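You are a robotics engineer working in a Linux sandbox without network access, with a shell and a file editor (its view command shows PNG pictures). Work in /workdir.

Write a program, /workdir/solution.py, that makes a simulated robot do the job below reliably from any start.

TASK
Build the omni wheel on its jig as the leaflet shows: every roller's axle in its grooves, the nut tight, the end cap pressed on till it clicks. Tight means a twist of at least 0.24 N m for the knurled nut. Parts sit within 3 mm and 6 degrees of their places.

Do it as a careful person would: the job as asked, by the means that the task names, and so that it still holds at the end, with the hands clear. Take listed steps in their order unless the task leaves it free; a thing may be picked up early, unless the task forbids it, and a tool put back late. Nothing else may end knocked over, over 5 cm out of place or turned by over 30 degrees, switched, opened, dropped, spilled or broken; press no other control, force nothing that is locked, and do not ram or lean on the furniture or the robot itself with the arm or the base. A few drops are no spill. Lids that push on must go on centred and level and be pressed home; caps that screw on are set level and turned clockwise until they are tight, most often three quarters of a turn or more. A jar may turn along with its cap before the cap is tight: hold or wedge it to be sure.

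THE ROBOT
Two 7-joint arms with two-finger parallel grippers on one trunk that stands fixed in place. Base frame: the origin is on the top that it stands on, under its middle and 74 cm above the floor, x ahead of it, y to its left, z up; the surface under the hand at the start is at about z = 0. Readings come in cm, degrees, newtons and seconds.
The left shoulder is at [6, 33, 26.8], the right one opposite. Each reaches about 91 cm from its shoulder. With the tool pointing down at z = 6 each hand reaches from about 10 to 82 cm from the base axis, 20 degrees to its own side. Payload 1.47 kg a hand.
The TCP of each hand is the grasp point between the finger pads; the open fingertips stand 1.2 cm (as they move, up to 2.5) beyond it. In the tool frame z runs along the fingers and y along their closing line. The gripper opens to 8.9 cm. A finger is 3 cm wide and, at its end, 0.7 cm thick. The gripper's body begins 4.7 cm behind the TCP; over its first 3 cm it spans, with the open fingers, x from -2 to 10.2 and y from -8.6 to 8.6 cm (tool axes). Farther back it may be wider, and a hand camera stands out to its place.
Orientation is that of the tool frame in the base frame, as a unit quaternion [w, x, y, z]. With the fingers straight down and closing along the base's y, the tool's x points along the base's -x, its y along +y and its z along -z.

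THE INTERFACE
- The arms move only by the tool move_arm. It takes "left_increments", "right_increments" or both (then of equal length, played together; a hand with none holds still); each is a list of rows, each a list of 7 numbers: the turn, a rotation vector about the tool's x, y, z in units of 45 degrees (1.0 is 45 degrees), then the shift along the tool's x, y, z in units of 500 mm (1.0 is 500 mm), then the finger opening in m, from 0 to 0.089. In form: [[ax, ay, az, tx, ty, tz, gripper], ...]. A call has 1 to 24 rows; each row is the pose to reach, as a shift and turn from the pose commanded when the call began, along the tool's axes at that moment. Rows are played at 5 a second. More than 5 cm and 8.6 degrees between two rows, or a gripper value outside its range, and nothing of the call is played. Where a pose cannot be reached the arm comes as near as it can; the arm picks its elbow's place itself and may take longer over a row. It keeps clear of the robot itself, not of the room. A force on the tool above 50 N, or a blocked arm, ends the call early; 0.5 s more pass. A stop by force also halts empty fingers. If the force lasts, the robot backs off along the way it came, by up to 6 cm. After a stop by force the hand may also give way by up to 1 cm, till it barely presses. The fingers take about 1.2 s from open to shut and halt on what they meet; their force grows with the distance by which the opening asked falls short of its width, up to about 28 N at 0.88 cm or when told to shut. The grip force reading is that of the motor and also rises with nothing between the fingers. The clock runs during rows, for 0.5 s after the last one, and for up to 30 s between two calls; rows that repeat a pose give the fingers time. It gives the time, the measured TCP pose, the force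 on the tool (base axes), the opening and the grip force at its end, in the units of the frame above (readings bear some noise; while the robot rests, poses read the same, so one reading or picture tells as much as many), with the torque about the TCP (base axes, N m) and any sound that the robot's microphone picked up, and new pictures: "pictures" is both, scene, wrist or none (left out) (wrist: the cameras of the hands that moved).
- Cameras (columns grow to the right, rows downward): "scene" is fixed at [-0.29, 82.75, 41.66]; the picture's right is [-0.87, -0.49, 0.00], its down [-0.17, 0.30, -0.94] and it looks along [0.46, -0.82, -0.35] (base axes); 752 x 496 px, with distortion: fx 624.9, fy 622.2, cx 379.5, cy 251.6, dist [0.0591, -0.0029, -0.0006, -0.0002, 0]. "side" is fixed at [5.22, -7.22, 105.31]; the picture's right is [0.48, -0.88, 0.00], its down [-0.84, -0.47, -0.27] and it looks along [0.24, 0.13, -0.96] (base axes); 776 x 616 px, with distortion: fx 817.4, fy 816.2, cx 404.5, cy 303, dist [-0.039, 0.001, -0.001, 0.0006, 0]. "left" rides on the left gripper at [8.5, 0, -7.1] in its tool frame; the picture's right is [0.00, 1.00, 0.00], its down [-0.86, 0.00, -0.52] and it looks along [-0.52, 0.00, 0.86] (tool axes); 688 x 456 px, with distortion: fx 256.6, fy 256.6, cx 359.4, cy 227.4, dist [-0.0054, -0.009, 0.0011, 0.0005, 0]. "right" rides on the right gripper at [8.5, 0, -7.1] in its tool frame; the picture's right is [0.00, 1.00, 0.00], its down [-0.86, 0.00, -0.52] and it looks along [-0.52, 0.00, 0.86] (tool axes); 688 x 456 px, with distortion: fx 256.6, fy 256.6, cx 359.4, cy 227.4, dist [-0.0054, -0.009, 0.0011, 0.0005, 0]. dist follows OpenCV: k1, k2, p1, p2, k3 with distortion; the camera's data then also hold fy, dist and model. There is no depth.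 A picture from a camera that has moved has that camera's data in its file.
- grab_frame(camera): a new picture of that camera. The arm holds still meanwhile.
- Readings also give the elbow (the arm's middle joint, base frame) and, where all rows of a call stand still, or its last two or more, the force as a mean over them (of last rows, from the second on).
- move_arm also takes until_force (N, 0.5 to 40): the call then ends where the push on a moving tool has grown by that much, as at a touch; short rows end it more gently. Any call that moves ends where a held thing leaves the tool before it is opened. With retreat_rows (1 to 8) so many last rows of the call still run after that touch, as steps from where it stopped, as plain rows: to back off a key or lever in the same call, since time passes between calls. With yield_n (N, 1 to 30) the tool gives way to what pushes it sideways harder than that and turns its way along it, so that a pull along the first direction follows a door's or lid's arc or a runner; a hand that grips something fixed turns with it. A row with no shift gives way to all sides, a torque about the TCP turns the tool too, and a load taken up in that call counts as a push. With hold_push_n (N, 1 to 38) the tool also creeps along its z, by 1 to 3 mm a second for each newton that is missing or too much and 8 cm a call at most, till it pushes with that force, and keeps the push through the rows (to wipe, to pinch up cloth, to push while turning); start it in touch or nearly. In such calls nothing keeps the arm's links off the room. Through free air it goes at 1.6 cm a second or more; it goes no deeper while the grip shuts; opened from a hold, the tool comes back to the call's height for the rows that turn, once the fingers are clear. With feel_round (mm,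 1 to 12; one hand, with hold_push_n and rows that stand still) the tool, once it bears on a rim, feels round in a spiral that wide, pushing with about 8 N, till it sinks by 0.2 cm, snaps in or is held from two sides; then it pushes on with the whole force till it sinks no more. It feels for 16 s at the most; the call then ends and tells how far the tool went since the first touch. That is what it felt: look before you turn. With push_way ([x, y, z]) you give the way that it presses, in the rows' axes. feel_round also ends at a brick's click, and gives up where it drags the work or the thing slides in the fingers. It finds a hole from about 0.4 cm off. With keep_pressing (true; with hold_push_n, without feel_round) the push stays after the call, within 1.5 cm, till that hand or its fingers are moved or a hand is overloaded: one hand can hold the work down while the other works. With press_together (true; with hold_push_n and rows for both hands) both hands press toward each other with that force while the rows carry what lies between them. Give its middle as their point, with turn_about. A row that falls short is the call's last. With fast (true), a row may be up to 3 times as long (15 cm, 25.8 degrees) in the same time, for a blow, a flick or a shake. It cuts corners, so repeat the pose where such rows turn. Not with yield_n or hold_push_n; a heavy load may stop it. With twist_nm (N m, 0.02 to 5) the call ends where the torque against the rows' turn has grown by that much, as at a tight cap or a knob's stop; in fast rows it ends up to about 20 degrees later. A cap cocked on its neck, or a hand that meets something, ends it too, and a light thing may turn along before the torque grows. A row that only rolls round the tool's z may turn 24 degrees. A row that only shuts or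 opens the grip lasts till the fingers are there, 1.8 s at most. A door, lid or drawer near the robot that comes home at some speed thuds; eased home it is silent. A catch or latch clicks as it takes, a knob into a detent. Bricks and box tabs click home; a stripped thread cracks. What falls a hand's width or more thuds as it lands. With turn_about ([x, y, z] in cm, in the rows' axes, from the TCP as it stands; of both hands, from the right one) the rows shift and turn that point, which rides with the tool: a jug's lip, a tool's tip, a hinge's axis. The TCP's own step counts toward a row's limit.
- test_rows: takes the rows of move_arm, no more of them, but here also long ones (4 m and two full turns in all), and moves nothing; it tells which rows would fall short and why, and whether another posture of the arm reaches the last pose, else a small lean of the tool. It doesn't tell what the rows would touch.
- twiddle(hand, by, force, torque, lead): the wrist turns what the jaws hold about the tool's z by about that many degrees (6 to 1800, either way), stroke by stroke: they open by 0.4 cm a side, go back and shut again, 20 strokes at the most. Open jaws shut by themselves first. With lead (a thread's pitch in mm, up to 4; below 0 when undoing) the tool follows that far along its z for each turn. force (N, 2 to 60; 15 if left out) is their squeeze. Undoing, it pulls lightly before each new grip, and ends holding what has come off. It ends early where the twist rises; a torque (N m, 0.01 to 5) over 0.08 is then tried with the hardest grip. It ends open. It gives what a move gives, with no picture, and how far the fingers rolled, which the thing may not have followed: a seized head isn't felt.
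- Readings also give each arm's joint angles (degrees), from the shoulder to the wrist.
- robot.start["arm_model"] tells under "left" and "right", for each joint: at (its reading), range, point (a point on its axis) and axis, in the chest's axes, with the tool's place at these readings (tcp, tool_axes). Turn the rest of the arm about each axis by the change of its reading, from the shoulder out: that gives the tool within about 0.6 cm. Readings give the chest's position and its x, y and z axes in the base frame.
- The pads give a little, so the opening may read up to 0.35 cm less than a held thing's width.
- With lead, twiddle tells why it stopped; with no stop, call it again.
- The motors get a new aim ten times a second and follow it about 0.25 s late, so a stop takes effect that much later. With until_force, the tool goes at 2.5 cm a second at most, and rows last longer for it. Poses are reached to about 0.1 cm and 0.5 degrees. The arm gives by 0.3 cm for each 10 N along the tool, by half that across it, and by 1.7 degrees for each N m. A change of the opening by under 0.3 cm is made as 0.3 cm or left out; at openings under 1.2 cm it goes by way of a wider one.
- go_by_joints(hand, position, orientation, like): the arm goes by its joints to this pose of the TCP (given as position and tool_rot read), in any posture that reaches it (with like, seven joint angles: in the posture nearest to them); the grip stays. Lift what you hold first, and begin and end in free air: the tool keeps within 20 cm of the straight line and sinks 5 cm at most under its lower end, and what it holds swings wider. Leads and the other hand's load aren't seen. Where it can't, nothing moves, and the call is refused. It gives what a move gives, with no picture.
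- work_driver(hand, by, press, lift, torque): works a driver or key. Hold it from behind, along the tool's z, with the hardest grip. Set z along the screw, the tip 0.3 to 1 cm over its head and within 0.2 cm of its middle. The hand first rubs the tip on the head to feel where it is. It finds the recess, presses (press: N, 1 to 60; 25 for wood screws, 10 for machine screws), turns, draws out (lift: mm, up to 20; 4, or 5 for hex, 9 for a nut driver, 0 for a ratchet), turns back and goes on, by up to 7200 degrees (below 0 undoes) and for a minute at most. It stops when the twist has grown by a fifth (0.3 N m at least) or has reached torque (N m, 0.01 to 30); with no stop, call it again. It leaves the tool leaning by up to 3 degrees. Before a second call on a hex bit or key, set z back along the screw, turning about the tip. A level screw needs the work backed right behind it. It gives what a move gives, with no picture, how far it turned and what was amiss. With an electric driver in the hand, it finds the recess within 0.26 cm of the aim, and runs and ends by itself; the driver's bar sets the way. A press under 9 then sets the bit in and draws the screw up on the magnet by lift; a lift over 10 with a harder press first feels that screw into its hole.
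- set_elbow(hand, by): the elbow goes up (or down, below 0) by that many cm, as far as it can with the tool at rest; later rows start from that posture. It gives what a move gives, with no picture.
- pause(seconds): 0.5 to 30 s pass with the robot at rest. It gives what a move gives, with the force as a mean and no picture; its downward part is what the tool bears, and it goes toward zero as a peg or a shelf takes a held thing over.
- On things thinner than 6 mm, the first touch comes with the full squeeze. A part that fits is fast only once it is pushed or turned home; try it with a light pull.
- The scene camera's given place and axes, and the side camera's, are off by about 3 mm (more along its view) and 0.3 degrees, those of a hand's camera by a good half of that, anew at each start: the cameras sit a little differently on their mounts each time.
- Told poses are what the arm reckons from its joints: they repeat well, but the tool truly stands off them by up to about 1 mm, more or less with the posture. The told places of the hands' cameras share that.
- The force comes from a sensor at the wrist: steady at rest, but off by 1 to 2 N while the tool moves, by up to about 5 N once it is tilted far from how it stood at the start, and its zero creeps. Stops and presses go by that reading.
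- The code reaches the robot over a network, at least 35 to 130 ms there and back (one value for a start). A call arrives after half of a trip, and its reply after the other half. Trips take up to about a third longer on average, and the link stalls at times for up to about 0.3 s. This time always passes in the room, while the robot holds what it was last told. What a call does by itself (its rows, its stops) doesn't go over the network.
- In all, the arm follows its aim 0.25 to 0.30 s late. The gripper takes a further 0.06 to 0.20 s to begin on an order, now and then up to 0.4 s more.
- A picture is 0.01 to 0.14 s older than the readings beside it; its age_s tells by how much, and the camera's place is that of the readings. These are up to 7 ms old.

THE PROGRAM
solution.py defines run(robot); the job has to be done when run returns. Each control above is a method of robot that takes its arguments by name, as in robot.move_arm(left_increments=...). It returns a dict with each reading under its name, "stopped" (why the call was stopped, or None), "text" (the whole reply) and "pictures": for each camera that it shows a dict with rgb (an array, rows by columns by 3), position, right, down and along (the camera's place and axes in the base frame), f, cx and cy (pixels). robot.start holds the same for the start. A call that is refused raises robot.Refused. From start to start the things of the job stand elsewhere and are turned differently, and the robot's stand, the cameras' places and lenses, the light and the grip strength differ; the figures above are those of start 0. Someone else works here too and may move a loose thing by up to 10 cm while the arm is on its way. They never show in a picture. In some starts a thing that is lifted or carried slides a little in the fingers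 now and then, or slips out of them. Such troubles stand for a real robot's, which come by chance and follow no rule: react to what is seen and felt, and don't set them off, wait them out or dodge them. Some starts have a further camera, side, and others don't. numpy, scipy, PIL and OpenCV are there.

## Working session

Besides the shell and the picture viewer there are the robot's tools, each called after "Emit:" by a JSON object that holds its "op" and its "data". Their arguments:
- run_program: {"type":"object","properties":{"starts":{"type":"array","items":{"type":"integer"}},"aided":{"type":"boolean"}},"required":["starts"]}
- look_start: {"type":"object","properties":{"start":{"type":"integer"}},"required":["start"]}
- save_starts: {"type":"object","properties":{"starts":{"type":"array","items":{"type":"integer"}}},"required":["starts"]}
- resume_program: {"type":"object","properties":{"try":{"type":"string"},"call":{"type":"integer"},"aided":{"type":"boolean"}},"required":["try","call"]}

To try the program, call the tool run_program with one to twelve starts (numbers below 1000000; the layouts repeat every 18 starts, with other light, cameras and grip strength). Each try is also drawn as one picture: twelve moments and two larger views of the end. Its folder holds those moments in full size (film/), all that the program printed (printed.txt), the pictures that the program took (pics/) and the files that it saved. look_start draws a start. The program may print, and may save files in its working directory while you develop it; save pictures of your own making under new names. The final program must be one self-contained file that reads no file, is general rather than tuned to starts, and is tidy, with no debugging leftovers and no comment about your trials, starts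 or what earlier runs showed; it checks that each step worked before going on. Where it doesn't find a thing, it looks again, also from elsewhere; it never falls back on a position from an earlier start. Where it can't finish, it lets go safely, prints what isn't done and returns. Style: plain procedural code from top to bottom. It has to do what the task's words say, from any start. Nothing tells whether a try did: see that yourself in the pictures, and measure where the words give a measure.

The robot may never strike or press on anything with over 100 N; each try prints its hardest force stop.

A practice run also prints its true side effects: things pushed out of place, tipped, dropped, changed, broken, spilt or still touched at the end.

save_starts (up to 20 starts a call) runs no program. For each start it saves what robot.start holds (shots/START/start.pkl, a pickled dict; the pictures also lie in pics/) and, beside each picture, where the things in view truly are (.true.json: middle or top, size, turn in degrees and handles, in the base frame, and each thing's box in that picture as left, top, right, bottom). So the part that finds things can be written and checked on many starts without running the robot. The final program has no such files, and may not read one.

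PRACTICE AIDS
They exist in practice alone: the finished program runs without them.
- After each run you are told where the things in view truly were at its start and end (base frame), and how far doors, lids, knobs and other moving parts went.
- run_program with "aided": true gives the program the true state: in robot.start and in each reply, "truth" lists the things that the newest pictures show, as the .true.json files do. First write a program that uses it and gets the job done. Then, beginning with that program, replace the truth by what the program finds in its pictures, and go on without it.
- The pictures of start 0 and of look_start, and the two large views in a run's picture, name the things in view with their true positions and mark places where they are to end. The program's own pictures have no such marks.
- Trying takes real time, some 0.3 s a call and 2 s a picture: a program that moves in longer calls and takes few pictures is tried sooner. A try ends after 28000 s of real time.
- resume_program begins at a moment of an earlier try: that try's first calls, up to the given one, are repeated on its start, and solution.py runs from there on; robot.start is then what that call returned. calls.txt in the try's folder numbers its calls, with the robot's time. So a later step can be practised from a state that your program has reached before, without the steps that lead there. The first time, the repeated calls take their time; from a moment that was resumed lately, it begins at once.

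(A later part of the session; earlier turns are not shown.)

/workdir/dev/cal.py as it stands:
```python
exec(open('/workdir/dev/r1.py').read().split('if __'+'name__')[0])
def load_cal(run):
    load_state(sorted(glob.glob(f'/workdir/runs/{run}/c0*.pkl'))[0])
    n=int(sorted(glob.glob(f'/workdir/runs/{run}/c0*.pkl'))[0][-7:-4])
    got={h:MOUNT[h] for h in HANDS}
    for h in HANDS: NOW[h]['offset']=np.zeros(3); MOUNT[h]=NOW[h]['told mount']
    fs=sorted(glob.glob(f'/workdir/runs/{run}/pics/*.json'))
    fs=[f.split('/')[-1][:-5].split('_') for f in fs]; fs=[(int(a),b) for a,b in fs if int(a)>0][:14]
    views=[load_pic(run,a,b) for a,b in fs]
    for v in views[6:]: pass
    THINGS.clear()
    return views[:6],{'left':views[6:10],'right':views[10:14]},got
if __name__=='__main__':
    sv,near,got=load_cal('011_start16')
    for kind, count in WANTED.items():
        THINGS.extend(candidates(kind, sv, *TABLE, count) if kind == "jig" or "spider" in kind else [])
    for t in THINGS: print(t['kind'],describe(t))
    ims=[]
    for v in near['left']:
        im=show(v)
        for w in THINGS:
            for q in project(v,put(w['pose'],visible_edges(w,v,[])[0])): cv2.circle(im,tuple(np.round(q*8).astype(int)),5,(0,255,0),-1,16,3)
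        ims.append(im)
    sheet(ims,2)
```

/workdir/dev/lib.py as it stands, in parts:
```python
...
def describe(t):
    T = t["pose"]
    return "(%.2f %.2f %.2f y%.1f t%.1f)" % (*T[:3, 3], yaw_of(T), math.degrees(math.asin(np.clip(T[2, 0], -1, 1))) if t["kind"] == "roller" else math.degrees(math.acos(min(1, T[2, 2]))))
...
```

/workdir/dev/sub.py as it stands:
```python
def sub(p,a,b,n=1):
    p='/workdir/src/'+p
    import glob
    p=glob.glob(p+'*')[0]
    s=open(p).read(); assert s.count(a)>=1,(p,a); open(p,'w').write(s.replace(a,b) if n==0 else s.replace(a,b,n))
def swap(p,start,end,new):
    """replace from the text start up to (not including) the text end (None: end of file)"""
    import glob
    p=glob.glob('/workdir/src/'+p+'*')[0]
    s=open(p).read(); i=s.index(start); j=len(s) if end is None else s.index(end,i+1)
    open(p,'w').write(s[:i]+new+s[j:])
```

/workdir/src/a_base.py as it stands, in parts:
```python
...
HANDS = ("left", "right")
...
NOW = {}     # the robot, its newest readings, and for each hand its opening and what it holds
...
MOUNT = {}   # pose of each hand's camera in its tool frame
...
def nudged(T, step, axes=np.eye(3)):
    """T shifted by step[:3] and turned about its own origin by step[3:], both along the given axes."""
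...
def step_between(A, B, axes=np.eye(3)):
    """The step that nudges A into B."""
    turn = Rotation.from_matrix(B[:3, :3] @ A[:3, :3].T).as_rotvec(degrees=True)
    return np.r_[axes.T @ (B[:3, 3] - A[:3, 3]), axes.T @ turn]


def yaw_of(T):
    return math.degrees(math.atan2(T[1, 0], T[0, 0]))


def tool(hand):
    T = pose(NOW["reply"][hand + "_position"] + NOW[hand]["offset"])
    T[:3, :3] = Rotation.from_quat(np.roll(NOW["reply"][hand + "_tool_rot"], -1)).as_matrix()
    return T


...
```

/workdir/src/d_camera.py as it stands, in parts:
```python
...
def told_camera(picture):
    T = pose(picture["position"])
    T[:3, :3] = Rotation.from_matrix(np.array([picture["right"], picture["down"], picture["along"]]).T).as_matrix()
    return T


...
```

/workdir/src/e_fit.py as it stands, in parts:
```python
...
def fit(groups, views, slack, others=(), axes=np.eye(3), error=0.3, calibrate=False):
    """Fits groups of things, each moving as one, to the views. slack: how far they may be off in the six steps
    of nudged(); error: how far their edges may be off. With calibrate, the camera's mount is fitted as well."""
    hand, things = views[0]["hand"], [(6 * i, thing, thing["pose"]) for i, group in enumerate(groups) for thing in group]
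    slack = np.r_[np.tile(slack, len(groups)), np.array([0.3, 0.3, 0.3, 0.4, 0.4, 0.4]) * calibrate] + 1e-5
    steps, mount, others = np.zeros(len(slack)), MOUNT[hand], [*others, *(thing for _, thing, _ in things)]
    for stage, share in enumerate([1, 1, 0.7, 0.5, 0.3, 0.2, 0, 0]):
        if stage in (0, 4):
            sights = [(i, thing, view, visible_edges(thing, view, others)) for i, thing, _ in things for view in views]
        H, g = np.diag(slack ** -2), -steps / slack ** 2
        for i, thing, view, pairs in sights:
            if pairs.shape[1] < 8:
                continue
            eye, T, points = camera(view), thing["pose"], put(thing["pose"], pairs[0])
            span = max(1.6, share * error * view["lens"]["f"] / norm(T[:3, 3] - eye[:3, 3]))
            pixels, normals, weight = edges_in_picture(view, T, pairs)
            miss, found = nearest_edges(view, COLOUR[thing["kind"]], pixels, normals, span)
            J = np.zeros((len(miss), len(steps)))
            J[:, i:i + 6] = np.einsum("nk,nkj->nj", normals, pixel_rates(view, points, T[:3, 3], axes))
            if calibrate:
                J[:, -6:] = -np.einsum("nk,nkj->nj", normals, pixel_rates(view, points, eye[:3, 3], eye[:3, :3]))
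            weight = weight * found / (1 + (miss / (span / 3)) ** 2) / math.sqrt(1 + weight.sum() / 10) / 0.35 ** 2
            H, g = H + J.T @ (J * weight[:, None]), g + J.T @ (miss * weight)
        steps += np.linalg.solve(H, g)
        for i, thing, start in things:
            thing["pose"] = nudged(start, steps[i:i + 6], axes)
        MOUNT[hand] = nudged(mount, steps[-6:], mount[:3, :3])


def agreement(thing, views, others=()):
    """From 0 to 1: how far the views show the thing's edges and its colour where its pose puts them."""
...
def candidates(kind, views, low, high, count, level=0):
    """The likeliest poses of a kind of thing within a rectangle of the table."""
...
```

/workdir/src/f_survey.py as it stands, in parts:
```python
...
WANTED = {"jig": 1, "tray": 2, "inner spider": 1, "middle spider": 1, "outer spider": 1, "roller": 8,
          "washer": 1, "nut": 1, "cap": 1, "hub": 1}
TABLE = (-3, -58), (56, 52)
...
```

```bash
cd /workdir && cat > /tmp/e.py <<'E'
exec(open('/workdir/dev/sub.py').read())
sub('e_fit','''    steps, mount, others = np.zeros(len(slack)), MOUNT[hand], [*others, *(thing for _, thing, _ in things)]
''','''    mount, others = NOW[hand]["told mount"] if calibrate else MOUNT[hand], [*others, *(thing for _, thing, _ in things)]
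    steps = np.r_[np.zeros(6 * len(groups)), step_between(mount, MOUNT[hand], mount[:3, :3])]
''')
E
python3 /tmp/e.py; cat > dev/cal2.py <<'E'
exec(open('/workdir/dev/cal.py').read().split("if __"+"name__=")[0])
rng=np.random.default_rng(int(sys.argv[1]))
def cal(hand,near,sv,things):
    views=near+[v for v in sv if v['hand']==hand]
    marks=[dict(t) for t in things]
    for error in (1.0, 0.5, 0.25, 0.12):
        fit([[t] for t in marks], views, [0.4, 0.4, 0, 0, 0, 3], error=error, calibrate=True)
        if error<0.3: marks=marks[:1]+[t for t in marks[1:] if agreement(t,views)>0.3]
    return marks
for run in sys.argv[2:]:
    sv,near,got=load_cal('011_start'+run)
    things=[t for kind in WANTED if kind == "jig" or "spider" in kind for t in candidates(kind, sv, *TABLE, 1)]
    for hand in HANDS:
        out=[];told=NOW[hand]['told mount']
        for k in range(4):
            MOUNT[hand]=NOW[hand]['told mount']=told if k==0 else nudged(got[hand],rng.normal(0,1,6)*[.22,.22,.3,.25,.25,.25],told[:3,:3])
            ts=[{**t,'pose':nudged(t['pose'],np.r_[rng.normal(0,.15,2)*(k>0),0])} for t in things]
            t0=time.time(); marks=cal(hand,near[hand],sv,ts)
            d=step_between(got[hand],MOUNT[hand],told[:3,:3])
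            out.append('%.2f/%d/%.2f'%(agreement(marks[0],near[hand]),len(marks),norm(d[:3])))
        print(run,hand,out,'%.1fs'%(time.time()-t0),d,describe(marks[0]),flush=True)
E
(OMP_NUM_THREADS=1 python3 dev/cal2.py 1 16 0 7 > /tmp/c1.txt 2>&1 & OMP_NUM_THREADS=1 python3 dev/cal2.py 2 8 11 13 > /tmp/c2.txt 2>&1; wait; cat /tmp/c1.txt /tmp/c2.txt)
```

```text
16 left ['0.72/4/0.06', '0.72/4/0.06', '0.72/3/0.08', '0.72/4/0.06'] 5.0s [ 0.05  0.02  0.02 -0.3   0.12  0.17] (23.96 0.48 -0.00 y0.1 t0.0)
16 right ['0.68/4/0.08', '0.68/4/0.08', '0.68/4/0.08', '0.68/4/0.08'] 5.6s [ 0.06  0.06  0.01  0.02  0.   -0.01] (24.02 0.53 -0.00 y0.1 t0.0)
0 left ['0.86/4/0.09', '0.86/4/0.09', '0.86/4/0.09', '0.86/4/0.09'] 4.5s [ 0.    0.05  0.08 -0.08 -0.03 -0.04] (29.17 5.54 -0.00 y0.2 t0.0)
0 right ['0.88/4/0.06', '0.88/4/0.06', '0.88/4/0.06', '0.88/4/0.06'] 5.2s [ 0.03 -0.02 -0.04  0.01 -0.01 -0.14] (28.91 5.48 -0.00 y0.1 t0.0)
7 left ['0.84/4/0.07', '0.84/4/0.07', '0.84/3/0.08', '0.84/3/0.08'] 3.8s [-0.07  0.02  0.02 -0.13  0.01  0.06] (29.16 5.44 -0.00 y0.0 t0.0)
7 right ['0.82/4/0.07', '0.82/4/0.07', '0.82/3/0.07', '0.82/4/0.07'] 3.4s [ 0.07 -0.   -0.01  0.03 -0.04 -0.06] (28.91 5.54 0.00 y0.1 t0.0)
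8 left ['0.87/4/0.09', '0.87/4/0.09', '0.87/4/0.09', '0.87/4/0.09'] 4.1s [-0.02  0.09  0.01  0.06  0.05  0.01] (24.14 -9.51 -0.00 y0.1 t0.0)
8 right ['0.90/4/0.06', '0.90/4/0.06', '0.90/4/0.06', '0.90/4/0.06'] 4.9s [-0.04 -0.   -0.05  0.09  0.06  0.  ] (24.00 -9.52 -0.00 y0.0 t0.0)
11 left ['0.84/4/0.11', '0.84/4/0.11', '0.84/4/0.11', '0.84/4/0.11'] 3.5s [ 0.1  -0.04 -0.02  0.04 -0.   -0.01] (28.93 5.58 -0.00 y0.1 t0.0)
11 right ['0.89/4/0.13', '0.89/4/0.13', '0.89/4/0.13', '0.89/4/0.13'] 3.7s [-0.09  0.08  0.03  0.03  0.03  0.02] (29.04 5.40 -0.00 y0.1 t0.0)
13 left ['0.89/4/0.12', '0.89/4/0.12', '0.89/4/0.12', '0.88/2/0.14'] 4.0s [ 0.    0.12  0.07  0.08 -0.03  0.03] (24.07 0.51 -0.00 y-0.1 t0.0)
13 right ['0.87/4/0.07', '0.87/4/0.07', '0.87/4/0.07', '0.87/4/0.07'] 4.2s [ 0.01 -0.01 -0.07  0.07  0.01 -0.07] (24.01 0.56 0.00 y0.1 t0.0)
```

```bash
cd /workdir && cat > /tmp/t.py <<'E'
exec(open('/workdir/dev/lib.py').read())
np.set_printoptions(precision=3)
for run in ('0','7'):
  for f in sorted(glob.glob('runs/011_start%s/d*_insert.pkl'%run))[::4]:
    d=pickle.load(open(f,'rb')); s=d['state']; NOW.update(s['NOW']); NOW['reply']=s['reply']
    v=d['views'][0]; h=v['hand']
    T=told_camera(v['lens'])@inv(NOW[h]['told mount']); T=nudged(T,NOW[h]['offset'])
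    print(h,'%5.0f'%yaw_of(tool(h)),step_between(tool(h),T), step_between(tool(h),T,T[:3,:3])[:3])
E
python3 /tmp/t.py
```

```text
left   -90 [ 0.106 -0.107 -0.006 -0.055 -0.129 -0.122] [ 0.107 -0.106  0.007]
left     1 [ 0.199 -0.015  0.019 -0.022 -0.134  0.12 ] [ 0.199  0.025 -0.006]
left    -2 [ 0.217 -0.021 -0.029  0.149  0.056 -0.045] [0.217 0.025 0.017]
left    43 [ 0.181  0.075 -0.028  0.087  0.004  0.014] [0.184 0.069 0.028]
right    42 [-0.152 -0.068 -0.065 -0.03   0.035 -0.079] [-0.158 -0.066  0.05 ]
right    42 [-0.126 -0.043 -0.006  0.035  0.042 -0.154] [-0.123 -0.049  0.019]
left    13 [ 0.197 -0.015 -0.023  0.08   0.051 -0.104] [0.188 0.06  0.022]
left   180 [-0.02   0.014 -0.01  -0.044  0.     0.064] [0.02  0.014 0.01 ]
right    -1 [-0.086  0.114 -0.002  0.189 -0.051 -0.132] [-0.088 -0.097 -0.057]
right    -1 [-0.074  0.113  0.007  0.174 -0.029 -0.092] [-0.076 -0.098  0.052]
right   -46 [-0.052  0.065  0.031  0.176 -0.162 -0.06 ] [-0.083 -0.008 -0.031]
left  -136 [-0.033 -0.065 -0.036 -0.009 -0.072  0.022] [ 0.069 -0.014  0.04 ]
right    47 [-0.117  0.048 -0.023  0.19   0.001 -0.018] [-0.045 -0.12  -0.007]
right    46 [-0.101  0.066 -0.017  0.115  0.037 -0.021] [-0.023 -0.119 -0.013]
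```

```bash
cd /workdir && cat > /tmp/t.py <<'E'
exec(open('/workdir/dev/lib.py').read())
from scipy.optimize import least_squares
np.set_printoptions(precision=3)
for run in ('0','7','8','11','13','16'):
  data={'left':[],'right':[]}
  for f in sorted(glob.glob('runs/011_start%s/d*_insert.pkl'%run)+glob.glob('runs/011_start%s/d*_pick.pkl'%run)):
    d=pickle.load(open(f,'rb')); s=d['state']; NOW.update(s['NOW']); NOW['reply']=s['reply']; MOUNT.update(s['MOUNT'])
    v=d['views'][-1]; h=v['hand']
    data[h].append((nudged(tool(h),-NOW[h]['offset']),told_camera(v['lens'])))
  for h in HANDS:
    if len(data[h])<4: continue
    def res(x,base):
        M=nudged(NOW[h]['told mount'],x[:6])
        return np.concatenate([step_between(nudged(T@M,x[6:]*base),C)*[10,10,10,1,1,1] for T,C in data[h]])
    out=[]
    for base in (np.array([1,1,1,0,0,0]),np.ones(6)):
        r=least_squares(res,np.zeros(12),args=(base,),diff_step=None,x_scale=1.0)
        out.append((r.x*np.r_[np.ones(6),base],r.fun.reshape(-1,6).std(0)))
    M=nudged(NOW[h]['told mount'],out[1][0][:6])
    print(run,h,len(data[h]),'rms',out[0][1],out[1][1],'\n     base err',out[1][0][6:],'told',M[:3,3],'cal-told',step_between(M,MOUNT[h]))
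E
python3 /tmp/t.py
```

```text
0 left 28 rms [0.242 0.25  0.217 0.059 0.047 0.064] [0.242 0.25  0.217 0.059 0.046 0.064] 
     base err [ 0.104 -0.005 -0.021  0.008  0.005  0.011] told [ 8.508  0.004 -7.055] cal-told [-0.082 -0.087 -0.132 -0.2   -0.007 -0.146]
0 right 19 rms [0.199 0.175 0.241 0.05  0.04  0.047] [0.199 0.175 0.241 0.048 0.04  0.047] 
     base err [-0.075 -0.006 -0.045  0.008  0.006 -0.087] told [ 8.51  -0.001 -7.066] cal-told [ 0.056 -0.145 -0.215  0.005  0.008  0.012]
7 left 14 rms [0.198 0.182 0.213 0.049 0.05  0.043] [0.198 0.182 0.213 0.045 0.043 0.043] 
     base err [ 0.089 -0.063 -0.039  0.069  0.025 -0.055] told [ 8.51  -0.008 -7.078] cal-told [-0.237 -0.05   0.17   0.012  0.111 -0.043]
7 right 31 rms [0.19  0.192 0.236 0.048 0.059 0.052] [0.19  0.192 0.236 0.046 0.058 0.048] 
     base err [-0.078  0.042 -0.008  0.03  -0.036 -0.043] told [ 8.511 -0.001 -7.044] cal-told [ 0.001 -0.021 -0.278 -0.143 -0.152 -0.042]
8 left 18 rms [0.269 0.249 0.167 0.058 0.057 0.057] [0.269 0.249 0.167 0.053 0.05  0.059] 
     base err [ 0.049  0.044  0.025 -0.045 -0.046  0.089] told [ 8.514 -0.002 -7.025] cal-told [-0.16  -0.019  0.007  0.092 -0.263 -0.017]
8 right 31 rms [0.18  0.193 0.292 0.063 0.08  0.058] [0.18  0.193 0.292 0.049 0.078 0.055] 
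     base err [-0.061 -0.028 -0.058 -0.068 -0.065 -0.001] told [ 8.492  0.008 -7.096] cal-told [-0.013 -0.039  0.162  0.186 -0.041 -0.05 ]
11 left 18 rms [0.226 0.117 0.217 0.057 0.04  0.044] [0.226 0.117 0.217 0.054 0.038 0.045] 
     base err [-0.078  0.099 -0.016 -0.014 -0.035  0.051] told [ 8.505  0.011 -7.052] cal-told [-0.135 -0.111 -0.048 -0.182 -0.08  -0.004]
11 right 12 rms [0.262 0.112 0.176 0.046 0.052 0.053] [0.262 0.112 0.176 0.048 0.048 0.051] 
     base err [ 0.044 -0.074 -0.08  -0.012 -0.024  0.061] told [ 8.503  0.002 -7.108] cal-told [-0.016 -0.023  0.016  0.036 -0.051 -0.057]
13 left 19 rms [0.268 0.218 0.269 0.054 0.048 0.041] [0.268 0.218 0.269 0.05  0.05  0.04 ] 
     base err [ 0.106  0.022 -0.039 -0.032 -0.019 -0.022] told [ 8.515  0.02  -7.064] cal-told [-0.056 -0.128 -0.362  0.017 -0.1   -0.151]
13 right 28 rms [0.123 0.207 0.227 0.05  0.051 0.052] [0.123 0.207 0.227 0.048 0.05  0.052] 
     base err [-0.081 -0.007 -0.057 -0.024 -0.026 -0.045] told [ 8.51   0.003 -7.091] cal-told [ 0.13  -0.05   0.054 -0.093 -0.006 -0.196]
16 left 16 rms [0.12  0.205 0.222 0.055 0.052 0.045] [0.12  0.205 0.222 0.054 0.051 0.044] 
     base err [-0.059 -0.056 -0.054  0.036 -0.014 -0.003] told [ 8.503  0.008 -7.09 ] cal-told [-0.196  0.018  0.179 -0.011  0.15  -0.147]
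16 right 28 rms [0.168 0.15  0.225 0.04  0.05  0.046] [0.168 0.15  0.225 0.042 0.047 0.046] 
     base err [ 0.043  0.035 -0.046  0.034 -0.038 -0.039] told [ 8.499 -0.001 -7.086] cal-told [ 0.105  0.107  0.05  -0.007 -0.105  0.2  ]
```

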